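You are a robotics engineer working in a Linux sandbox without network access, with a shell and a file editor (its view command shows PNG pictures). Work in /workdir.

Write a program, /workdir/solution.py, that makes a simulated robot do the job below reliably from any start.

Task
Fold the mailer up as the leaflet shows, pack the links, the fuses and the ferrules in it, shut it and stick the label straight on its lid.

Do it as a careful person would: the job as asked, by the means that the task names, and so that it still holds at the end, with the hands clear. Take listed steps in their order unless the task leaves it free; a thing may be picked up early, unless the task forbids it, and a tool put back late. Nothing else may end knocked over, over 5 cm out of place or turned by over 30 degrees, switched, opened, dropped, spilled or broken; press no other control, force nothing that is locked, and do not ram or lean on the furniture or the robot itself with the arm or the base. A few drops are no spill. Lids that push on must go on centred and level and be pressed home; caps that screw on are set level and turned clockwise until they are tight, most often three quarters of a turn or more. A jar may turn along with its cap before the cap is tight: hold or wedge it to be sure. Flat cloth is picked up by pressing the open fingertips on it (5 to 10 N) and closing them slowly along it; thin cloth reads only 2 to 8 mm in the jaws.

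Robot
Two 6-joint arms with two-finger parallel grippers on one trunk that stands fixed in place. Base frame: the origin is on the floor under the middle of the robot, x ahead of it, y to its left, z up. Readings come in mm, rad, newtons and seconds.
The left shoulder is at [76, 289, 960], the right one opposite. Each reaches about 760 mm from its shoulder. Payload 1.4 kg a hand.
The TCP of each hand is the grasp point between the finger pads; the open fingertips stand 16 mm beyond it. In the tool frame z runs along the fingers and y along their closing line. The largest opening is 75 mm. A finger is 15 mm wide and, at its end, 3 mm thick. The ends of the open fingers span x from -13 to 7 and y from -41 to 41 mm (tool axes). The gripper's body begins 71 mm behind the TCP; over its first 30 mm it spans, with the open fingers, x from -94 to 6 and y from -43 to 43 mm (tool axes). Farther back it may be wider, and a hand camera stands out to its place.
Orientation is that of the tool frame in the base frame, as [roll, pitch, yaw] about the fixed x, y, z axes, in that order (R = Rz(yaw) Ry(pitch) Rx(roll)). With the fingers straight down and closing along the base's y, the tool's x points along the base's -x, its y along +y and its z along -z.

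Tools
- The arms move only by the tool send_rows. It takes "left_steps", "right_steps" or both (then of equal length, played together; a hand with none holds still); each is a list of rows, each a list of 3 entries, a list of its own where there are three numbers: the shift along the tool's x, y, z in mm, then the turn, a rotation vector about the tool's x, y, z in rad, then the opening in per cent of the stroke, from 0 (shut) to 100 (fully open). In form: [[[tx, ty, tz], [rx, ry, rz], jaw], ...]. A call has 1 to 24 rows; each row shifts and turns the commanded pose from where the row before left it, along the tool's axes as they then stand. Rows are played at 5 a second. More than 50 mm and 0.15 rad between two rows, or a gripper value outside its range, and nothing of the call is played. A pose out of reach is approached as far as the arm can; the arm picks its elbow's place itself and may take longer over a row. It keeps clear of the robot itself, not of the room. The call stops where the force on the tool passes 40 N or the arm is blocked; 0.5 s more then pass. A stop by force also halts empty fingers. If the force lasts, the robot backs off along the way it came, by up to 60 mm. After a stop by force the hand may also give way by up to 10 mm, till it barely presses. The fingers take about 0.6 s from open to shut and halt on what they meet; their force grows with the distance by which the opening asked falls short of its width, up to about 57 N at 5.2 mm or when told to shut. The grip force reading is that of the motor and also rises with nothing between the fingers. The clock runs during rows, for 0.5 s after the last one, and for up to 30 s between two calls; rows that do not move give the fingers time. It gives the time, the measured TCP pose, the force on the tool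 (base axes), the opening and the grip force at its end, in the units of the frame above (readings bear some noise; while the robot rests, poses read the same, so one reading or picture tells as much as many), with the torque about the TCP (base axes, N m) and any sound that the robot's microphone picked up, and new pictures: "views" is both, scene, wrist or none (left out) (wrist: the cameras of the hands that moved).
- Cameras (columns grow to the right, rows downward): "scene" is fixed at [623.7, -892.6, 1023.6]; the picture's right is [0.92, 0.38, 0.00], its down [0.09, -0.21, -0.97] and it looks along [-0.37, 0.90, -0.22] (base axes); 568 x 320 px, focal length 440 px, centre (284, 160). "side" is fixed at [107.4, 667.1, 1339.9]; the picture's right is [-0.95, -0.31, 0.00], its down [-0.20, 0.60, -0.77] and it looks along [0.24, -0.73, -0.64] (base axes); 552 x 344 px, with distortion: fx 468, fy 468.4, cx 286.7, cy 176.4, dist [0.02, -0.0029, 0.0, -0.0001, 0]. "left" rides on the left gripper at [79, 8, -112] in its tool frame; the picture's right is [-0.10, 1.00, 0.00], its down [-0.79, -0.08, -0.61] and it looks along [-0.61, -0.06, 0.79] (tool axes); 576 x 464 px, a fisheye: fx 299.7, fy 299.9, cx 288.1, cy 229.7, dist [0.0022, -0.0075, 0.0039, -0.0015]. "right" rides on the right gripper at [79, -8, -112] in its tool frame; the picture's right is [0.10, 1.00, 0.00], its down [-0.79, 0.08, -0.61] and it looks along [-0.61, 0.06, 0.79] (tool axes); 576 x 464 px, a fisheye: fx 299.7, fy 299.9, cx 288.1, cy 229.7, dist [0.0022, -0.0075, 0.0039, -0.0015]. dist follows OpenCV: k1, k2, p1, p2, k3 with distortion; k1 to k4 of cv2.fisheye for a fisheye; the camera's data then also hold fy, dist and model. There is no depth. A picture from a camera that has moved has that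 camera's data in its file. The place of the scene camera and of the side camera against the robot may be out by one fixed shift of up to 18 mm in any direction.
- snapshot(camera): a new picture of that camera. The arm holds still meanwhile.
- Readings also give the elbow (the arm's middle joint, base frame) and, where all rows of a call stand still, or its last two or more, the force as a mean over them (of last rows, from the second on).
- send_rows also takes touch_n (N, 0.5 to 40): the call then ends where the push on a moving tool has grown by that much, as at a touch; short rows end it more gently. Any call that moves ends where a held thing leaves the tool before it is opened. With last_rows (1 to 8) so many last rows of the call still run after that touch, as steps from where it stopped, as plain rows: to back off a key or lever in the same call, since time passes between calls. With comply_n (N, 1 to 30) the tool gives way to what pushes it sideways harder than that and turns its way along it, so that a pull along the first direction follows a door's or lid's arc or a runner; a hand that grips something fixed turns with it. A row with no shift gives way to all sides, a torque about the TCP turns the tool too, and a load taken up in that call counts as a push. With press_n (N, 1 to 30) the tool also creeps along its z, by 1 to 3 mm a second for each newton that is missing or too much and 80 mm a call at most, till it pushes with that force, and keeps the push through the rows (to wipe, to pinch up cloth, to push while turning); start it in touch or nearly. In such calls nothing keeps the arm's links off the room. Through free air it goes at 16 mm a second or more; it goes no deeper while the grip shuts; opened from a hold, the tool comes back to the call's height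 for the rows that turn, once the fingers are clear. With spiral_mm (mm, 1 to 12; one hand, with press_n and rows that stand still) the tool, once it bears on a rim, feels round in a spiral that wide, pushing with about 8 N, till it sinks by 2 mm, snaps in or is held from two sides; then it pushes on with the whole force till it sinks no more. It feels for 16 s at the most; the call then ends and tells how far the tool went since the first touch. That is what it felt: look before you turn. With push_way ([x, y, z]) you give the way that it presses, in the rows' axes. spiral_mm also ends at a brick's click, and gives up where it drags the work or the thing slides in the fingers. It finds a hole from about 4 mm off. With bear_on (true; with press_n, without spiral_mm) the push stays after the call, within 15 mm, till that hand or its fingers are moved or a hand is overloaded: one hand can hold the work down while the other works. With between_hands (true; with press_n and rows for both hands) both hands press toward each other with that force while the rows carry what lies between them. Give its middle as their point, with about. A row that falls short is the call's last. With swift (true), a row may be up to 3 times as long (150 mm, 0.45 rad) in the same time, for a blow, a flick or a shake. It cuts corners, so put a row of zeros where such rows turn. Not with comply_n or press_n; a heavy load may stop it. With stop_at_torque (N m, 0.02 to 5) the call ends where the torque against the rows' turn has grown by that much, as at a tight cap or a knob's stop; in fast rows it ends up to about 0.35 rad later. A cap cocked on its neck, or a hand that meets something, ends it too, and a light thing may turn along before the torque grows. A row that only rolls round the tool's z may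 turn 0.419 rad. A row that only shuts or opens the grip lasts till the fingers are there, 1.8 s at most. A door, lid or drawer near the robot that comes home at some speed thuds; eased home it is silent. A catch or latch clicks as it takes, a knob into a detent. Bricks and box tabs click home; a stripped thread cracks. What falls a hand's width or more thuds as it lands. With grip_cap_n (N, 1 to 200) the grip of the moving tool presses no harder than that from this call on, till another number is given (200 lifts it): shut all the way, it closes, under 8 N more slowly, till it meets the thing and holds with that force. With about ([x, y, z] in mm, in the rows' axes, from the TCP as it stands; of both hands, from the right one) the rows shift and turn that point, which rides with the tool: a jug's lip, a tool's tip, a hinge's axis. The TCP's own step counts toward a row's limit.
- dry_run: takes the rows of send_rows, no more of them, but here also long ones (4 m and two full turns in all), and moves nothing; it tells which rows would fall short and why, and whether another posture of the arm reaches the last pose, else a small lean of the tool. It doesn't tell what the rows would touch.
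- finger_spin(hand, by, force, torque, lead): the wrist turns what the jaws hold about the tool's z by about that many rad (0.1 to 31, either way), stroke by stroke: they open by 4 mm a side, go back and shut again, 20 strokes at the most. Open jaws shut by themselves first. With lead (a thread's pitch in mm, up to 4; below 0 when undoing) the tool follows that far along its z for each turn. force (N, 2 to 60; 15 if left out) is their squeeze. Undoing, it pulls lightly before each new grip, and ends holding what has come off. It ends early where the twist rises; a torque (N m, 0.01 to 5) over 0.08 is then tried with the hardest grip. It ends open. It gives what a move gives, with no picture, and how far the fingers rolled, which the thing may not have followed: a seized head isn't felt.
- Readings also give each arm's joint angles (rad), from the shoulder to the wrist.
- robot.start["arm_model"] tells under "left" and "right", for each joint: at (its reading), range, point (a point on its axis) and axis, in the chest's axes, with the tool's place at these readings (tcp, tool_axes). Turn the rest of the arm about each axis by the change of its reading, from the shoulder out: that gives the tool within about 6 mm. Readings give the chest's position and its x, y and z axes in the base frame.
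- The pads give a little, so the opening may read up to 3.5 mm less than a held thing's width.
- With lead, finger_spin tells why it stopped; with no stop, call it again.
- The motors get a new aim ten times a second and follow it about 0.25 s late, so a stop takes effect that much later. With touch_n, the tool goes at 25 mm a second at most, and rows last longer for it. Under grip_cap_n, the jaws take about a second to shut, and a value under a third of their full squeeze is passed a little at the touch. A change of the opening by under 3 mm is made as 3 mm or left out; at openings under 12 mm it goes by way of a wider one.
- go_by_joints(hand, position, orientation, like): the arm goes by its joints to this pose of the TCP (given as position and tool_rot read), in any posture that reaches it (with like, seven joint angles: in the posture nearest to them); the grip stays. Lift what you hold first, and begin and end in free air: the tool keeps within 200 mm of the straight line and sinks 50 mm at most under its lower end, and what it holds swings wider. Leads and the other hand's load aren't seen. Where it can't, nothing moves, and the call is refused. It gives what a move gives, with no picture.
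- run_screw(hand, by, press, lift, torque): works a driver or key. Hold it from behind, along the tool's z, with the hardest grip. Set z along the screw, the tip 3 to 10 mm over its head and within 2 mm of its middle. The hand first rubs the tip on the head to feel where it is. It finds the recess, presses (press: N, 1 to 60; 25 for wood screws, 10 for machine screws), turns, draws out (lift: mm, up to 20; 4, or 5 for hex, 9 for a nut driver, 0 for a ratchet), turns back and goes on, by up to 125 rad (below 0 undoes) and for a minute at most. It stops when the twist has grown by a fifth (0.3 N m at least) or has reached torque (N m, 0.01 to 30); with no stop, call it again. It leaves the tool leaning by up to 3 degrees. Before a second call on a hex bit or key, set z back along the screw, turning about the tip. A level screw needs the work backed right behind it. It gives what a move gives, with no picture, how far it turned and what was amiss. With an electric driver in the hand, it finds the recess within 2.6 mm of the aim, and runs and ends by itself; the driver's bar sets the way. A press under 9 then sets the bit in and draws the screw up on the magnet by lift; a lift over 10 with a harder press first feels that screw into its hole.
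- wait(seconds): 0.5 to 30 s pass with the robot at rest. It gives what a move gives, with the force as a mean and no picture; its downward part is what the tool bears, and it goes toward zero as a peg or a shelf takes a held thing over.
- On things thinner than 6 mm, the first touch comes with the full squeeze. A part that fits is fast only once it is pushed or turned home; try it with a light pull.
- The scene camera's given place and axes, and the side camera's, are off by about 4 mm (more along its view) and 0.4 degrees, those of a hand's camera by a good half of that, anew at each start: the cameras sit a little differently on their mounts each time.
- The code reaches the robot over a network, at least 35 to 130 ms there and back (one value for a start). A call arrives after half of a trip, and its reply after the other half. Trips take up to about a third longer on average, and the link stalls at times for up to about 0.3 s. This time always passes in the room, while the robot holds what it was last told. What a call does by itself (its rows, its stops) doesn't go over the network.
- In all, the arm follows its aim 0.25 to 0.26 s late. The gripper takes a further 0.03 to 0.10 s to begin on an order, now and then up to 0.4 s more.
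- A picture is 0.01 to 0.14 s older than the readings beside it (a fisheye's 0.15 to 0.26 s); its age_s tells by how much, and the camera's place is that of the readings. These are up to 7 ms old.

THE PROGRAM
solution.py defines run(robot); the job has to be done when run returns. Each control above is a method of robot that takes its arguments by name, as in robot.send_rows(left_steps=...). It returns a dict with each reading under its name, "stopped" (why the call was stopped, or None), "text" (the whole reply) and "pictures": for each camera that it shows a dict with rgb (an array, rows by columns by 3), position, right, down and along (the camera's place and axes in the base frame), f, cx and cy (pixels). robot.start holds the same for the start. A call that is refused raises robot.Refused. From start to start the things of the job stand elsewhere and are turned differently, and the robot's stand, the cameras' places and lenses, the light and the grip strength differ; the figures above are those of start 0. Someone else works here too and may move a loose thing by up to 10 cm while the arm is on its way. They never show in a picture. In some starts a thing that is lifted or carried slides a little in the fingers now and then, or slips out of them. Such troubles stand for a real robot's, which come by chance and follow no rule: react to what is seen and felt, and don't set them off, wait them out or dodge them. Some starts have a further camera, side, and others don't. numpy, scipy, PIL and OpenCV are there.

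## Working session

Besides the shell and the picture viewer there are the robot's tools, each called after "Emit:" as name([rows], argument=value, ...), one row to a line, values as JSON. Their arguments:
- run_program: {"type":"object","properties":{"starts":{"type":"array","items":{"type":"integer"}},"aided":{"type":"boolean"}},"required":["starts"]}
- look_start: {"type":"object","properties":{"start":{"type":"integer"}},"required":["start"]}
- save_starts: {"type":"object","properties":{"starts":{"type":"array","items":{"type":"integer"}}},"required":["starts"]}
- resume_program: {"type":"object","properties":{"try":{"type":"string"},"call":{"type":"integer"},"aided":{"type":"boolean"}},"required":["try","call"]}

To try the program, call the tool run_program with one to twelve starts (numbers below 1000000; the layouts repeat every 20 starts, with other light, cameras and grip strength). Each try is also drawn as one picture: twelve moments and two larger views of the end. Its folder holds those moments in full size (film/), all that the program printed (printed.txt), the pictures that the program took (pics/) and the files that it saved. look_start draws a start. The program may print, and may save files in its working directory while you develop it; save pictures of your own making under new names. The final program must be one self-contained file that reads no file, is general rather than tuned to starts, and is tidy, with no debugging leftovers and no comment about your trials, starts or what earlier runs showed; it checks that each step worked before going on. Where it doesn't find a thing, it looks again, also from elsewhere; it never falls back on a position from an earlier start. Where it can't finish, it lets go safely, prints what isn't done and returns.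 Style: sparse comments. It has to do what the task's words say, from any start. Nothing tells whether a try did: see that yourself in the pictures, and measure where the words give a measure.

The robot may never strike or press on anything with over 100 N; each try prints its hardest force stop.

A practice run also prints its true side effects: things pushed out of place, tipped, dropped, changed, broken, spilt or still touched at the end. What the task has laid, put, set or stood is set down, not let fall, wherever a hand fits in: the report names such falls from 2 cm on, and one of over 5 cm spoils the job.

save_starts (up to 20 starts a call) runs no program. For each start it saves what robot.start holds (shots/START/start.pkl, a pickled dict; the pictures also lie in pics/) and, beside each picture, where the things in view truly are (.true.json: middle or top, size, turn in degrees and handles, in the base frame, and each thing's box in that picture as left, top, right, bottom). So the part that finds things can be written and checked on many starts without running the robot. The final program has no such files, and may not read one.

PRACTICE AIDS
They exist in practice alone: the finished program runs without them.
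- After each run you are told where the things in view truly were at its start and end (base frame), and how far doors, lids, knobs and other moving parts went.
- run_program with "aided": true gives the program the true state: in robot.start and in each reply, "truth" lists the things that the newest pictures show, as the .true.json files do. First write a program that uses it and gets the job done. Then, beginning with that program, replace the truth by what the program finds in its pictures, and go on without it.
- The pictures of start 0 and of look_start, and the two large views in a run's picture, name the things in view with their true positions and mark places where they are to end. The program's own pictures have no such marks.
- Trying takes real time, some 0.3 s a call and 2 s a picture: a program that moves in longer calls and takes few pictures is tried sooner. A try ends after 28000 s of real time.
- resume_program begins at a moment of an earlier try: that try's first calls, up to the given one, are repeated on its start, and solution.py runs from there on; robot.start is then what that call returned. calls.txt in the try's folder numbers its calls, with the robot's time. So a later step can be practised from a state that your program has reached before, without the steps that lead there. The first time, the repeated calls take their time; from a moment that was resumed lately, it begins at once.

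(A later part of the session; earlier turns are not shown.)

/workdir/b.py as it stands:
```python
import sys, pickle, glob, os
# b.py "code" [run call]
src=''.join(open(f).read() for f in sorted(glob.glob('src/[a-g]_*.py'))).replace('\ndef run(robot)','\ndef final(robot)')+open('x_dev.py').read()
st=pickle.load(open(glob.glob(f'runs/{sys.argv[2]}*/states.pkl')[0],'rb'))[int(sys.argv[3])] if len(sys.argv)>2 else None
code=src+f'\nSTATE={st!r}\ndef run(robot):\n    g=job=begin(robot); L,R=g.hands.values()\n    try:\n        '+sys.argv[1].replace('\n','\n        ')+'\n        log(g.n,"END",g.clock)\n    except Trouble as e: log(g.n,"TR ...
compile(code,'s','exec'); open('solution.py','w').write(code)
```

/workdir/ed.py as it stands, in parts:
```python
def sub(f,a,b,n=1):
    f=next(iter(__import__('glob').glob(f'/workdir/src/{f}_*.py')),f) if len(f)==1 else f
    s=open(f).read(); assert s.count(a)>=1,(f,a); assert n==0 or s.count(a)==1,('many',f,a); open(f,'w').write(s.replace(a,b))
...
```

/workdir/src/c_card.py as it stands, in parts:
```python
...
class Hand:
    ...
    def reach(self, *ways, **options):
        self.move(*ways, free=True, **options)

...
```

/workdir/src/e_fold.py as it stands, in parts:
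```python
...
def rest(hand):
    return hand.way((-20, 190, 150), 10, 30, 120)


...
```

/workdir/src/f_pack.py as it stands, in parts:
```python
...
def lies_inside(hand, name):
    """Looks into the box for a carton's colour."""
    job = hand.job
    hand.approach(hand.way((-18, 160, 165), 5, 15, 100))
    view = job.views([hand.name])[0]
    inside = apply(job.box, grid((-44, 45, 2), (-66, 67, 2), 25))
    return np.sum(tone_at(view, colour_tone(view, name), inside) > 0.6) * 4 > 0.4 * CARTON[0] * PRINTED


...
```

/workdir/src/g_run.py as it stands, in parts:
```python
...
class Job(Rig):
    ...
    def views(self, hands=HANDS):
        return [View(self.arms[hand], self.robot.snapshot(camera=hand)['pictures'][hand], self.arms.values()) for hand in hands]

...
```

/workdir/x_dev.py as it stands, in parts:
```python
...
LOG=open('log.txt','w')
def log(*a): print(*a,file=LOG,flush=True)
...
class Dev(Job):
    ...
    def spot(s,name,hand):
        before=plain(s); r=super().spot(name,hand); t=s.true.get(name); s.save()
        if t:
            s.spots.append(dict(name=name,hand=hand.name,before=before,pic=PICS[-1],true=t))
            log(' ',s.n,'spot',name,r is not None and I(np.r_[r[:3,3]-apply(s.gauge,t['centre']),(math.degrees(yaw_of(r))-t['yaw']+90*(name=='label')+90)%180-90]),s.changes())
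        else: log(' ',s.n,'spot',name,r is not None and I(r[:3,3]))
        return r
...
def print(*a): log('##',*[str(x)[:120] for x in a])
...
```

```bash
cd /workdir && cat dry.py ed.py see.py r
```

```text
# dry.py [starts]: whole job on a fake robot; worst clearances per step against feeder, cartons, leaflet, slab, arms, joints
from see import *
import clr
from fitcap import armgap
STEPS='survey drag slide take_ear crease_walls raise_back_wall raise_front_wall grip_front_wall fold_ear trim_back_wall stand_side roll_side latch_side pack lies_inside grip_lid fold_tuck fold_wing shut_lid peel_label lay_label'.split()
class Fake(Job):
    def __init__(s,k):
        st=pickle.load(open(f'shots/{k}/start.pkl','rb')); s.arms={h:Arm(h,st) for h in HANDS}; s.hands={h:Hand(s,h) for h in HANDS}; s.sight=Sight(s.arms.values()); s.sight.place[0]=350
        T=s.T=truth(k); s.things={n:flat(*T[n]['centre'],math.radians((T[n]['yaw']+90*(n=='label')+90)%180-90)) for n in THINGS}; s.worst={}; s.rows=0; s.last=None
        s.m=np.r_[T['mailer']['centre'][:2],math.radians(T['mailer']['yaw']+90)]
    heard=property(lambda s:'click',lambda s,v:0)
    def attempt(s,step,parts,*a): step(s,*a)
    def spot(s,n,h): return s.things[n]
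    def wait(s,t): s.rows+=t*5
    def survey(s):
        s.views=lambda *a:[]; s.sight.shift=lambda *a:setattr(s.sight,'place',s.m.copy()); s.sight.refine=s.sight.settle=lambda *a:0; keep=dict(s.things)
        sys.modules['see'].find_thing=lambda v,n:(keep[n],1); s.views=lambda *a:[0]; Job.survey(s)
    def look(s,expected=None,slid=6,**k):
        for n,a in (expected or {}).items(): s.sight.angles[CREASES.index(n)]=a
        if slid==15: g=sys._getframe(1).f_locals['goal']; s.sight.put(g)
    def move(s,paths,*a,**k):
        f=sys._getframe(1); names=[]
        while f: names.append(f.f_code.co_name); f=f.f_back
        step=next((n for n in names if n in STEPS),names[2]); plan={h:s.arms[h].expand(w) for h,w in paths.items()}; n=max(map(len,plan.values())); s.rows+=n+3
        for i in range(n):
            for h,W in plan.items(): a=s.arms[h]; a.aim=W[min(i,len(W)-1)]; a.q=a.joints(a.aim)[0]; a.width=46 if step=='pack' else a.aim.jaw
            if i%2 and i<n-1: continue
            o={}
            for h in plan:
                w=s.arms[h].aim; Q,rad,mg=clr.skin(h,w); H=h[0].upper(); Qc,_,_=clr.skin(h,w.but(T=clr.cmd(h,w)@TO_TIP))
                o[H+'joint']=mg*200; o[H+'slab']=(clr.box(Qc,(72,0,825),(100,400,35))-rad)[:-8].min()-5
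                o[H+'feeder']=(clr.box(apply(inv(s.things['label']),Q),(45,0,-38),(60,59,37.5))-rad)[18*(step=='peel_label'):].min()
                if step!='pack': o[H+'carton']=min((clr.box(apply(inv(s.things[n]),Q),(0,0,-4),(45,30,12))-rad).min() for n in COLOURS)
                foot=max(s.m[0]+360,598); o[H+'leaf']=np.where(abs(Q[:,1]-s.m[1])<260,(foot-Q[:,0])*cosd(29)+(Q[:,2]-720)*sind(29)-rad,99).min()
            o['arms']=armgap({h:clr.cmd(h,a.aim) for h,a in s.arms.items()},{h:a.aim.jaw for h,a in s.arms.items()})[0]-10
            for kk,v in o.items(): s.worst[step,kk]=min(s.worst.get((step,kk),99),v)
if __name__=='__main__':
    R={}
    for k in map(int,sys.argv[1:] or range(20)):
        g=Fake(k); m=sys.modules['see']; m.tone_at=lambda *a:np.ones(999); m.colour_tone=lambda *a:0; whole(g)
        for key,v in g.worst.items():
            if v<8: R.setdefault(key,[]).append((round(v),k))
    print('seconds',g.rows/5)
    for key,v in R.items(): v.sort(); print(*key,len(v),' '.join(f'{a}@{b}' for a,b in v[:5]))
def sub(f,a,b,n=1):
    f=next(iter(__import__('glob').glob(f'/workdir/src/{f}_*.py')),f) if len(f)==1 else f
    s=open(f).read(); assert s.count(a)>=1,(f,a); assert n==0 or s.count(a)==1,('many',f,a); open(f,'w').write(s.replace(a,b))
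def cut(f,a,b,new):
    "replaces from a up to (not including) b"
    f=next(iter(__import__('glob').glob(f'/workdir/src/{f}_*.py')),f) if len(f)==1 else f
    s=open(f).read(); i=s.index(a); j=s.index(b,i+1) if b else len(s); open(f,'w').write(s[:i]+new+s[j:])
# dev: loads the code base and draws overlays
import glob,sys,pickle,json,time
from scipy.linalg import block_diag
exec(''.join(open(f).read() for f in sorted(glob.glob('/workdir/src/[a-g]_*.py'))))
np.set_printoptions(precision=1,suppress=True,linewidth=170)
def truth(s): return {t['name']:t for f in glob.glob(f'/workdir/shots/{s}/pics/*.true.json') for t in json.load(open(f))['things']}
def overlay(S,v,k=1.5,gain=1):
    im=cv2.resize(np.uint8(np.clip(v.lens['rgb'][...,::-1]*float(gain),0,255)),None,fx=k,fy=k,interpolation=cv2.INTER_CUBIC); e=Edges(v,S.frames(),S.angles); m,sh=e.match(np.hypot(1,1.2*e.per_mm))
    for c in cv2.findContours(np.uint8(cv2.resize(v.free,None,fx=k,fy=k)<5000),cv2.RETR_LIST,1)[0]: cv2.polylines(im,[c],True,(255,120,0))
    for p,s,i in zip(e.at,sh,e.inner): cv2.circle(im,tuple(np.int32(((p+.5)*k-.5)*8)),10,((0,255,255) if i else (0,255,0)) if s>.3 else (0,0,255),-1,cv2.LINE_AA,3)
    return im
def sheet(ims,cols=3,out='/workdir/v/a.png'):
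    ims=list(ims)
    while len(ims)%cols: ims.append(ims[0]*0)
    cv2.imwrite(out,np.vstack([np.hstack(ims[i:i+cols]) for i in range(0,len(ims),cols)]))
import os
exec(open('/workdir/x_dev.py').read().replace("LOG=open('log.txt','w')","LOG=sys.stdout").replace('def print','def _print'))
def picture(run,n,hand):
    f=f'{run}/pics/{n:03d}_{hand}'; d=json.load(open(f+'.json')); d['rgb']=cv2.imread(f+'.png')[...,::-1].copy(); return d
def pictures(run): return sorted((int(os.path.basename(f).split('_')[0]),f.split('_')[-1][:-4]) for f in glob.glob(run+'/pics/*.png'))
def looks(run):
    "yields record, job before the look, views"
    P=pictures(run); T=[(a[0],b[0]) for a,b,c in zip(P,P[1:],P[2:]) if (a[1],b[1],c[1])==('left','right','scene') and a[0]]
    for rec in pickle.load(open(run+'/looks.pkl','rb')):
        j=unplain(Dev,rec['before'])
        if 'pics' in rec: pics=[{**p,'rgb':cv2.imdecode(p['rgb'],1)} for p in rec['pics']]
        else: pics=[picture(run,n,h) for n,h in zip(T.pop(0),HANDS)]
        yield rec,j,(lambda j=j,pics=pics:[View(j.arms[h],p,j.arms.values()) for h,p in zip(HANDS,pics)])
#!/bin/bash
cd /workdir; PYTHONPATH=/workdir:$PYTHONPATH python3 "$@"
```

```bash
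cd /workdir && cat > t.py <<'E'
from ed import *
sub('f',"""    view = job.views([hand.name])[0]
    inside =""","""    view = job.views([hand.name])[0]
    hand.reach(rest(hand))
    inside =""")
E
./r t.py && time python3 dry.py 0 3 6 9 12 && python3 b.py "whole(g)"
```

```text
seconds 653.8
crease_walls Lslab 3 -1@0 -1@3 -1@6
raise_back_wall Lfeeder 2 4@9 6@0
raise_front_wall Lslab 5 3@0 3@3 3@6 3@9 3@12
fold_ear Rslab 5 2@0 2@3 2@6 2@9 2@12
fold_ear Rcarton 3 -7@6 5@0 7@3
fold_ear Lslab 5 2@0 2@3 2@6 2@9 2@12
real	0m18.709s
user	0m16.908s
sys	0m0.219s
```

Emit:
run_program(starts=[0,3,6], aided=true)

```text
start 0: the program crashed; ended at 13 s after 12 calls; force stops 0; side effects: none; picture: runs/105_start0/film.png
truly, at the start (base frame, mm): mailer middle [279.0, 31.0, 721.0], turned -111.0 degrees; links middle [483.0, -191.0, 737.0], turned 5.0 degrees; mailer inside top [283.0, 29.0, 723.0], turned -111.0 degrees; fuses middle [489.0, -269.0, 737.0], turned 5.0 degrees; ferrules middle [495.0, -346.0, 737.0], turned 5.0 degrees; label middle [397.0, 340.0, 795.0], turned -91.0 degrees; mailer left outer wall middle [321.0, 142.0, 721.0], turned to -0.0 degrees (shut 90.0, open 0.0); mailer left back ear middle [395.0, 97.0, 721.0], turned to 0.0 degrees (shut 90.0, open 0.0); mailer left wall top middle [335.0, 178.0, 721.0], turned to -0.0 degrees (shut 90.0, open 0.0); mailer back wall middle [361.0, 0.0, 721.0], turned to -0.0 degrees (shut 90.0, open 0.0); mailer left front ear middle [235.0, 157.0, 721.0], turned to -0.0 degrees (shut 90.0, open 0.0); mailer left inner wall middle [348.0, 214.0, 721.0], turned to -0.0 degrees (shut 90.0, open 0.0); mailer front wall middle [198.0, 61.0, 721.0], turned to 0.0 degrees (shut 90.0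, open 0.0); mailer left lid wing middle [474.0, 62.0, 721.0], turned to 0.0 degrees (shut 90.0, open 0.0); mailer lid middle [441.0, -30.0, 721.0], turned to -0.0 degrees (shut 90.0, open 0.0); mailer right back ear middle [323.0, -96.0, 721.0], turned to 0.0 degrees (shut 90.0, open 0.0)
truly, at the end (base frame, mm): mailer middle [279.0, 31.0, 721.0], turned -111.0 degrees; links middle [483.0, -191.0, 737.0], turned 5.0 degrees; mailer inside top [283.0, 29.0, 723.0], turned -111.0 degrees; fuses middle [489.0, -269.0, 737.0], turned 5.0 degrees; ferrules middle [495.0, -346.0, 737.0], turned 5.0 degrees; label middle [397.0, 340.0, 795.0], turned -91.0 degrees; mailer right lid wing middle [405.0, -122.0, 721.0], turned to 0.0 degrees (shut 90.0, open 0.0); mailer left back ear middle [395.0, 97.0, 721.0], turned to 0.0 degrees (shut 90.0, open 0.0); mailer left outer wall middle [321.0, 142.0, 721.0], turned to -0.0 degrees (shut 90.0, open 0.0); mailer left wall top middle [335.0, 178.0, 721.0], turned to -0.0 degrees (shut 90.0, open 0.0); mailer right back ear middle [323.0, -96.0, 721.0], turned to 0.0 degrees (shut 90.0, open 0.0); mailer left inner wall middle [348.0, 214.0, 721.0], turned to -0.0 degrees (shut 90.0, open 0.0); mailer left lid wing middle [474.0, 62.0, 721.0], turned to 0.0 degrees (shut 90.0, open 0.0); mailer lid middle [441.0, -30.0, 721.0], turned to -0.0 degrees (shut 90.0, open 0.0); mailer back wall middle [361.0, 0.0, 721.0], turned to -0.0 degrees (shut 90.0, open 0.0); mailer left front ear middle [235.0, 157.0, 721.0], turned to -0.0 degrees (shut 90.0, open 0.0)
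truly, parts that move: mailer left outer wall turns from 90 (shut) to 0 (open) degrees: -0 at the start, -0 to -0 on the way, -0 at the end; mailer left back ear turns from 90 (shut) to 0 (open) degrees: 0 at the start, 0 to 0 on the way, 0 at the end; mailer left wall top turns from 90 (shut) to 0 (open) degrees: -0 at the start, -0 to -0 on the way, -0 at the end; mailer back wall turns from 90 (shut) to 0 (open) degrees: -0 at the start, -0 to -0 on the way, -0 at the end; mailer left front ear turns from 90 (shut) to 0 (open) degrees: -0 at the start, -0 to -0 on the way, -0 at the end; mailer left inner wall turns from 90 (shut) to 0 (open) degrees: -0 at the start, -0 to -0 on the way, -0 at the end; mailer front wall turns from 90 (shut) to 0 (open) degrees: 0 at the start, 0 to 0 on the way, 0 at the end; mailer left lid wing turns from 90 (shut) to 0 (open) degrees: 0 at the start, 0 to 0 on the way, 0 at the end
Traceback (most recent call last):
  File "solution.py", line 1780, in run
    whole(g)
    ~~~~~^^^
  File "solution.py", line 1662, in whole
    job.survey()
    ~~~~~~~~~~^^
  File "solution.py", line 1731, in survey
    log(s.n,'surveyed',s.changes(),'gauge',I(gap(s.true_box(),s.box)*(1,1,1,57,57,57)),*[n[0:2]+I((s.things[n][:3,3]-apply(s.gauge,s.true[n]['centre']))[:2]) for n in THINGS])
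    ~~~^^^^^^^^^^^^^^^^^^^^^^^^^^^^^^^^^^^^^^^^^^^^^^^^^^^^^^^^^^^^^^^^^^^^^^^^^^^^^^^^^^^^^^^^^^^^^^^^^^^^^^^^^^^^^^^^^^^^^^^^^^^^^^^^^^^^^^^^^^^^^^^^^^^^^^^^^^^^^^^^^^^^^^^^
  File "solution.py", line 1669, in log
    def log(*a): print(*a,file=LOG,flush=True)
                 ~~~~~^^^^^^^^^^^^^^^^^^^^^^^^
TypeError: print() got an unexpected keyword argument 'file'

During handling of the above exception, another exception occurred:

Traceback (most recent call last):
  File "solution.py", line 1784, in run
    import traceback; log(traceback.format_exc()[-700:])
                      ~~~^^^^^^^^^^^^^^^^^^^^^^^^^^^^^^^
  File "solution.py", line 1669, in log
    def log(*a): print(*a,file=LOG,flush=True)
                 ~~~~~^^^^^^^^^^^^^^^^^^^^^^^^
TypeError: print() got an unexpected keyword argument 'file'

start 3: the program crashed; ended at 24 s after 14 calls; force stops 0; side effects: none; picture: runs/105_start3/film.png
truly, at the start (base frame, mm): mailer middle [246.0, 37.0, 721.0], turned -104.0 degrees; links middle [511.0, -176.0, 737.0], turned -8.0 degrees; mailer inside top [250.0, 36.0, 723.0], turned -104.0 degrees; fuses middle [501.0, -253.0, 737.0], turned -8.0 degrees; ferrules middle [490.0, -331.0, 737.0], turned -8.0 degrees; label middle [377.0, 401.0, 795.0], turned -88.0 degrees; mailer left back ear middle [354.0, 115.0, 721.0], turned to 0.0 degrees (shut 90.0, open 0.0); mailer left outer wall middle [275.0, 152.0, 721.0], turned to -0.0 degrees (shut 90.0, open 0.0); mailer left wall top middle [285.0, 190.0, 721.0], turned to -0.0 degrees (shut 90.0, open 0.0); mailer back wall middle [330.0, 15.0, 721.0], turned to -0.0 degrees (shut 90.0, open 0.0); mailer left inner wall middle [294.0, 226.0, 721.0], turned to -0.0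 degrees (shut 90.0, open 0.0); mailer left lid wing middle [436.0, 89.0, 721.0], turned to 0.0 degrees (shut 90.0, open 0.0); mailer left front ear middle [188.0, 157.0, 721.0], turned to -0.0 degrees (shut 90.0, open 0.0); mailer lid middle [413.0, -6.0, 721.0], turned to -0.0 degrees (shut 90.0, open 0.0); mailer front wall middle [162.0, 58.0, 721.0], turned to 0.0 degrees (shut 90.0, open 0.0); mailer right back ear middle [303.0, -84.0, 721.0], turned to 0.0 degrees (shut 90.0, open 0.0)
truly, at the end (base frame, mm): mailer middle [246.0, 37.0, 721.0], turned -104.0 degrees; links middle [511.0, -176.0, 737.0], turned -8.0 degrees; mailer inside top [250.0, 36.0, 723.0], turned -104.0 degrees; fuses middle [501.0, -253.0, 737.0], turned -8.0 degrees; ferrules middle [490.0, -331.0, 737.0], turned -8.0 degrees; label middle [377.0, 401.0, 795.0], turned -88.0 degrees; mailer right lid wing middle [388.0, -101.0, 721.0], turned to 0.0 degrees (shut 90.0, open 0.0); mailer right back ear middle [303.0, -84.0, 721.0], turned to 0.0 degrees (shut 90.0, open 0.0); mailer lid middle [413.0, -6.0, 721.0], turned to -0.0 degrees (shut 90.0, open 0.0); spares board middle [493.0, -252.0, 724.0], turned -98.0 degrees; mailer tuck flap middle [492.0, -26.0, 721.0], turned to 0.0 degrees (shut 90.0, open 0.0); mailer back wall middle [330.0, 15.0, 721.0], turned to -0.0 degrees (shut 90.0, open 0.0); mailer right wall top middle [206.0, -116.0, 721.0], turned to 0.0 degrees (shut 90.0, open 0.0); mailer right outer wall middle [216.0, -79.0, 721.0], turned to -0.0 degrees (shut 90.0, open 0.0); mailer right inner wall middle [197.0, -153.0, 721.0], turned to 0.0 degrees (shut 90.0, open 0.0); label feeder middle [422.0, 403.0, 757.0], turned -88.0 degrees
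truly, parts that move: mailer left back ear turns from 90 (shut) to 0 (open) degrees: 0 at the start, 0 to 0 on the way, 0 at the end; mailer left outer wall turns from 90 (shut) to 0 (open) degrees: -0 at the start, -0 to -0 on the way, -0 at the end; mailer left wall top turns from 90 (shut) to 0 (open) degrees: -0 at the start, -0 to -0 on the way, -0 at the end; mailer back wall turns from 90 (shut) to 0 (open) degrees: -0 at the start, -0 to -0 on the way, -0 at the end; mailer left inner wall turns from 90 (shut) to 0 (open) degrees: -0 at the start, -0 to -0 on the way, -0 at the end; mailer left lid wing turns from 90 (shut) to 0 (open) degrees: 0 at the start, 0 to 0 on the way, 0 at the end; mailer left front ear turns from 90 (shut) to 0 (open) degrees: -0 at the start, -0 to -0 on the way, -0 at the end; mailer lid turns from 90 (shut) to 0 (open) degrees: -0 at the start, -0 to -0 on the way, -0 at the end
Traceback (most recent call last):
  File "solution.py", line 1780, in run
    whole(g)
    ~~~~~^^^
  File "solution.py", line 1662, in whole
    job.survey()
    ~~~~~~~~~~^^
  File "solution.py", line 1728, in survey
    super().survey(); s.save()
    ~~~~~~~~~~~~~~^^
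  File "solution.py", line 1503, in survey
    self.things[name] = place if score > THINGS[name] else self.search(name)
                                                           ~~~~~~~~~~~^^^^^^
  File "solution.py", line 1514, in search
    place = self.spot(name, hand)
  File "solution.py", line 1736, in spot
    log(' ',s.n,'spot',name,r is not None and I(np.r_[r[:3,3]-apply(s.gauge,t['centre']),(math.degrees(yaw_of(r))-t['yaw']+90*(name=='label')+90)%180-90]),s.changes())
                                                              ~~~~~^^^^^^^^^^^^^^^^^^^^^
  File "solution.py", line 62, in apply
    return np.asarray(P, float) @ T[:3, :3].T + T[:3, 3]
                                  ~^^^^^^^^
TypeError: 'NoneType' object is not subscriptable

During handling of the above exception, another exception occurred:

Traceback (most recent call last):
  File "solution.py", line 1784, in run
    import traceback; log(traceback.format_exc()[-700:])
                      ~~~^^^^^^^^^^^^^^^^^^^^^^^^^^^^^^^
  File "solution.py", line 1669, in log
    def log(*a): print(*a,file=LOG,flush=True)
                 ~~~~~^^^^^^^^^^^^^^^^^^^^^^^^
TypeError: print() got an unexpected keyword argument 'file'

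start 6: the program crashed; ended at 13 s after 12 calls; force stops 0; side effects: none; picture: runs/105_start6/film.png
truly, at the start (base frame, mm): mailer middle [301.0, 89.0, 721.0], turned -88.0 degrees; links middle [503.0, -129.0, 737.0], turned -11.0 degrees; mailer inside top [305.0, 89.0, 723.0], turned -88.0 degrees; fuses middle [489.0, -206.0, 737.0], turned -11.0 degrees; ferrules middle [475.0, -282.0, 737.0], turned -11.0 degrees; label middle [403.0, 416.0, 795.0], turned -91.0 degrees; mailer left back ear middle [383.0, 194.0, 721.0], turned to 0.0 degrees (shut 90.0, open 0.0); mailer left outer wall middle [297.0, 208.0, 721.0], turned to -0.0 degrees (shut 90.0, open 0.0); mailer left wall top middle [296.0, 247.0, 721.0], turned to -0.0 degrees (shut 90.0, open 0.0); mailer back wall middle [388.0, 92.0, 721.0], turned to -0.0 degrees (shut 90.0, open 0.0); mailer left inner wall middle [295.0, 285.0, 721.0], turned to -0.0 degrees (shut 90.0, open 0.0); mailer left lid wing middle [469.0, 192.0, 721.0], turned to 0.0 degrees (shut 90.0, open 0.0); mailer left front ear middle [212.0, 189.0, 721.0], turned to -0.0 degrees (shut 90.0, open 0.0); mailer lid middle [473.0, 94.0, 721.0], turned to -0.0 degrees (shut 90.0, open 0.0); mailer front wall middle [214.0, 87.0, 721.0], turned to 0.0 degrees (shut 90.0, open 0.0); mailer right back ear middle [389.0, -11.0, 721.0], turned to 0.0 degrees (shut 90.0, open 0.0)
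truly, at the end (base frame, mm): mailer middle [301.0, 89.0, 721.0], turned -88.0 degrees; links middle [503.0, -129.0, 737.0], turned -11.0 degrees; mailer inside top [305.0, 89.0, 723.0], turned -88.0 degrees; fuses middle [489.0, -206.0, 737.0], turned -11.0 degrees; ferrules middle [475.0, -282.0, 737.0], turned -11.0 degrees; label middle [403.0, 416.0, 795.0], turned -91.0 degrees; mailer back wall middle [388.0, 92.0, 721.0], turned to -0.0 degrees (shut 90.0, open 0.0); mailer left back ear middle [383.0, 194.0, 721.0], turned to 0.0 degrees (shut 90.0, open 0.0); mailer right inner wall middle [306.0, -107.0, 721.0], turned to -0.0 degrees (shut 90.0, open 0.0); mailer right wall top middle [305.0, -69.0, 721.0], turned to -0.0 degrees (shut 90.0, open 0.0); mailer left outer wall middle [297.0, 208.0, 721.0], turned to -0.0 degrees (shut 90.0, open 0.0); mailer left lid wing middle [469.0, 192.0, 721.0], turned to 0.0 degrees (shut 90.0, open 0.0); mailer lid middle [473.0, 94.0, 721.0], turned to -0.0 degrees (shut 90.0, open 0.0); spares board middle [481.0, -204.0, 724.0], turned -101.0 degrees; mailer right back ear middle [389.0, -11.0, 721.0], turned to 0.0 degrees (shut 90.0, open 0.0); mailer right outer wall middle [304.0, -30.0, 721.0], turned to -0.0 degrees (shut 90.0, open 0.0)
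truly, parts that move: mailer left back ear turns from 90 (shut) to 0 (open) degrees: 0 at the start, 0 to 0 on the way, 0 at the end; mailer left outer wall turns from 90 (shut) to 0 (open) degrees: -0 at the start, -0 to -0 on the way, -0 at the end; mailer left wall top turns from 90 (shut) to 0 (open) degrees: -0 at the start, -0 to -0 on the way, -0 at the end; mailer back wall turns from 90 (shut) to 0 (open) degrees: -0 at the start, -0 to -0 on the way, -0 at the end; mailer left inner wall turns from 90 (shut) to 0 (open) degrees: -0 at the start, -0 to -0 on the way, -0 at the end; mailer left lid wing turns from 90 (shut) to 0 (open) degrees: 0 at the start, 0 to 0 on the way, 0 at the end; mailer left front ear turns from 90 (shut) to 0 (open) degrees: -0 at the start, -0 to -0 on the way, -0 at the end; mailer lid turns from 90 (shut) to 0 (open) degrees: -0 at the start, -0 to -0 on the way, -0 at the end
Traceback (most recent call last):
  File "solution.py", line 1780, in run
    whole(g)
    ~~~~~^^^
  File "solution.py", line 1662, in whole
    job.survey()
    ~~~~~~~~~~^^
  File "solution.py", line 1731, in survey
    log(s.n,'surveyed',s.changes(),'gauge',I(gap(s.true_box(),s.box)*(1,1,1,57,57,57)),*[n[0:2]+I((s.things[n][:3,3]-apply(s.gauge,s.true[n]['centre']))[:2]) for n in THINGS])
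    ~~~^^^^^^^^^^^^^^^^^^^^^^^^^^^^^^^^^^^^^^^^^^^^^^^^^^^^^^^^^^^^^^^^^^^^^^^^^^^^^^^^^^^^^^^^^^^^^^^^^^^^^^^^^^^^^^^^^^^^^^^^^^^^^^^^^^^^^^^^^^^^^^^^^^^^^^^^^^^^^^^^^^^^^^^^
  File "solution.py", line 1669, in log
    def log(*a): print(*a,file=LOG,flush=True)
                 ~~~~~^^^^^^^^^^^^^^^^^^^^^^^^
TypeError: print() got an unexpected keyword argument 'file'

During handling of the above exception, another exception occurred:

Traceback (most recent call last):
  File "solution.py", line 1784, in run
    import traceback; log(traceback.format_exc()[-700:])
                      ~~~^^^^^^^^^^^^^^^^^^^^^^^^^^^^^^^
  File "solution.py", line 1669, in log
    def log(*a): print(*a,file=LOG,flush=True)
                 ~~~~~^^^^^^^^^^^^^^^^^^^^^^^^
TypeError: print() got an unexpected keyword argument 'file'
```

```bash
cd /workdir && cat > t.py <<'E'
from ed import *
sub('x_dev.py',"def log(*a): print(*a,file=LOG,flush=True)","def log(*a): LOG.write(' '.join(map(str,a))+'\\n'); LOG.flush()")
sub('x_dev.py',"        if t:\n            s.spots.append","        if t and s.gauge is not None:\n            s.spots.append")
E
./r t.py && python3 b.py "g.fix=0; whole(g)"
```

```text
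(no output)
```

Emit:
run_program(starts=[3,6], aided=true)

```text
start 3: the program ran to its end; ended at 816 s after 446 calls; force stops 0; side effects: none; picture: runs/106_start3/film.png
truly, at the start (base frame, mm): mailer middle [246.0, 37.0, 721.0], turned -104.0 degrees; links middle [511.0, -176.0, 737.0], turned -8.0 degrees; mailer inside top [250.0, 36.0, 723.0], turned -104.0 degrees; fuses middle [501.0, -253.0, 737.0], turned -8.0 degrees; ferrules middle [490.0, -331.0, 737.0], turned -8.0 degrees; label middle [377.0, 401.0, 795.0], turned -88.0 degrees; mailer left back ear middle [354.0, 115.0, 721.0], turned to 0.0 degrees (shut 90.0, open 0.0); mailer left outer wall middle [275.0, 152.0, 721.0], turned to -0.0 degrees (shut 90.0, open 0.0); mailer left wall top middle [285.0, 190.0, 721.0], turned to -0.0 degrees (shut 90.0, open 0.0); mailer back wall middle [330.0, 15.0, 721.0], turned to -0.0 degrees (shut 90.0, open 0.0); mailer left inner wall middle [294.0, 226.0, 721.0], turned to -0.0 degrees (shut 90.0, open 0.0); mailer left lid wing middle [436.0, 89.0, 721.0], turned to 0.0 degrees (shut 90.0, open 0.0); mailer left front ear middle [188.0, 157.0, 721.0], turned to -0.0 degrees (shut 90.0, open 0.0); mailer lid middle [413.0, -6.0, 721.0], turned to -0.0 degrees (shut 90.0, open 0.0); mailer front wall middle [162.0, 58.0, 721.0], turned to 0.0 degrees (shut 90.0, open 0.0); mailer right back ear middle [303.0, -84.0, 721.0], turned to 0.0 degrees (shut 90.0, open 0.0)
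truly, at the end (base frame, mm): mailer middle [387.0, -3.0, 721.0], turned -87.0 degrees; links middle [399.0, -3.0, 731.0], turned 4.0 degrees; mailer inside top [391.0, -3.0, 723.0], turned -87.0 degrees; fuses middle [501.0, -253.0, 737.0], turned -8.0 degrees; ferrules middle [490.0, -331.0, 737.0], turned -8.0 degrees; label middle [377.0, 401.0, 795.0], turned -88.0 degrees; mailer left lid wing middle [436.0, 97.0, 842.0], turned to 0.1 degrees (shut 90.0, open 0.0); mailer left wall top middle [383.0, 77.0, 792.0], turned to 94.2 degrees (shut 90.0, open 0.0); mailer left outer wall middle [383.0, 80.0, 757.0], turned to 89.6 degrees (shut 90.0, open 0.0); mailer left inner wall middle [383.0, 73.0, 757.0], turned to 85.3 degrees (shut 90.0, open 0.0); mailer left back ear middle [412.0, 78.0, 756.0], turned to 89.5 degrees (shut 90.0, open 0.0); mailer lid middle [440.0, -1.0, 842.0], turned to -1.1 degrees (shut 90.0, open 0.0); mailer tuck flap middle [443.0, -1.0, 924.0], turned to -1.2 degrees (shut 90.0, open 0.0); mailer front wall middle [336.0, -6.0, 757.0], turned to 90.4 degrees (shut 90.0, open 0.0); mailer right lid wing middle [448.0, -98.0, 842.0], turned to -6.3 degrees (shut 90.0, open 0.0); mailer back wall middle [439.0, -1.0, 757.0], turned to 89.5 degrees (shut 90.0, open 0.0)
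truly, parts that move: mailer left back ear turns from 90 (shut) to 0 (open) degrees: 0 at the start, -46.7 to 164.8 on the way, 89.5 at the end; mailer left outer wall turns from 90 (shut) to 0 (open) degrees: -0 at the start, -0.1 to 90.4 on the way, 89.6 at the end; mailer left wall top turns from 90 (shut) to 0 (open) degrees: -0 at the start, -1.1 to 94.3 on the way, 94.2 at the end; mailer back wall turns from 90 (shut) to 0 (open) degrees: -0 at the start, -0.4 to 153.4 on the way, 89.5 at the end; mailer left inner wall turns from 90 (shut) to 0 (open) degrees: -0 at the start, -0 to 124.6 on the way, 85.3 at the end; mailer left lid wing turns from 90 (shut) to 0 (open) degrees: 0 at the start, 0 to 0.1 on the way, 0.1 at the end; mailer left front ear turns from 90 (shut) to 0 (open) degrees: -0 at the start, -31.7 to 166.6 on the way, 89.5 at the end; mailer lid turns from 90 (shut) to 0 (open) degrees: -0 at the start, -10.5 to 7.4 on the way, -1.1 at the end

start 6: the program ran to its end; ended at 702 s after 407 calls; force stops 0; side effects: none; picture: runs/106_start6/film.png
truly, at the start (base frame, mm): mailer middle [301.0, 89.0, 721.0], turned -88.0 degrees; links middle [503.0, -129.0, 737.0], turned -11.0 degrees; mailer inside top [305.0, 89.0, 723.0], turned -88.0 degrees; fuses middle [489.0, -206.0, 737.0], turned -11.0 degrees; ferrules middle [475.0, -282.0, 737.0], turned -11.0 degrees; label middle [403.0, 416.0, 795.0], turned -91.0 degrees; mailer left back ear middle [383.0, 194.0, 721.0], turned to 0.0 degrees (shut 90.0, open 0.0); mailer left outer wall middle [297.0, 208.0, 721.0], turned to -0.0 degrees (shut 90.0, open 0.0); mailer left wall top middle [296.0, 247.0, 721.0], turned to -0.0 degrees (shut 90.0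, open 0.0); mailer back wall middle [388.0, 92.0, 721.0], turned to -0.0 degrees (shut 90.0, open 0.0); mailer left inner wall middle [295.0, 285.0, 721.0], turned to -0.0 degrees (shut 90.0, open 0.0); mailer left lid wing middle [469.0, 192.0, 721.0], turned to 0.0 degrees (shut 90.0, open 0.0); mailer left front ear middle [212.0, 189.0, 721.0], turned to -0.0 degrees (shut 90.0, open 0.0); mailer lid middle [473.0, 94.0, 721.0], turned to -0.0 degrees (shut 90.0, open 0.0); mailer front wall middle [214.0, 87.0, 721.0], turned to 0.0 degrees (shut 90.0, open 0.0); mailer right back ear middle [389.0, -11.0, 721.0], turned to 0.0 degrees (shut 90.0, open 0.0)
truly, at the end (base frame, mm): mailer middle [372.0, -1.0, 721.0], turned -90.0 degrees; links middle [500.0, -118.0, 737.0], turned 4.0 degrees; mailer inside top [376.0, -1.0, 723.0], turned -90.0 degrees; fuses middle [490.0, -209.0, 737.0], turned -11.0 degrees; ferrules middle [475.0, -285.0, 737.0], turned -11.0 degrees; label middle [403.0, 416.0, 795.0], turned -91.0 degrees; mailer left lid wing middle [426.0, 97.0, 842.0], turned to 0.0 degrees (shut 90.0, open 0.0); mailer left wall top middle [373.0, 79.0, 792.0], turned to 94.6 degrees (shut 90.0, open 0.0); mailer left outer wall middle [373.0, 82.0, 757.0], turned to 89.6 degrees (shut 90.0, open 0.0); mailer left front ear middle [344.0, 79.0, 756.0], turned to 89.5 degrees (shut 90.0, open 0.0); mailer left inner wall middle [373.0, 75.0, 757.0], turned to 84.8 degrees (shut 90.0, open 0.0); mailer left back ear middle [402.0, 79.0, 756.0], turned to 89.5 degrees (shut 90.0, open 0.0); mailer lid middle [425.0, -2.0, 842.0], turned to -0.2 degrees (shut 90.0, open 0.0); mailer tuck flap middle [427.0, -2.0, 924.0], turned to -1.2 degrees (shut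 90.0, open 0.0); mailer right lid wing middle [424.0, -100.0, 842.0], turned to 0.4 degrees (shut 90.0, open 0.0); mailer front wall middle [320.0, -1.0, 757.0], turned to 89.7 degrees (shut 90.0, open 0.0)
truly, parts that move: mailer left back ear turns from 90 (shut) to 0 (open) degrees: 0 at the start, -50.6 to 151.7 on the way, 89.5 at the end; mailer left outer wall turns from 90 (shut) to 0 (open) degrees: -0 at the start, -0 to 90.3 on the way, 89.6 at the end; mailer left wall top turns from 90 (shut) to 0 (open) degrees: -0 at the start, -0.7 to 95 on the way, 94.6 at the end; mailer back wall turns from 90 (shut) to 0 (open) degrees: -0 at the start, -1.9 to 154.5 on the way, 89.4 at the end; mailer left inner wall turns from 90 (shut) to 0 (open) degrees: -0 at the start, -0 to 116.2 on the way, 84.8 at the end; mailer left lid wing turns from 90 (shut) to 0 (open) degrees: 0 at the start, 0 to 0 on the way, 0 at the end; mailer left front ear turns from 90 (shut) to 0 (open) degrees: -0 at the start, -16 to 172 on the way, 89.5 at the end; mailer lid turns from 90 (shut) to 0 (open) degrees: -0 at the start, -11.7 to 7.4 on the way, -0.2 at the end
```

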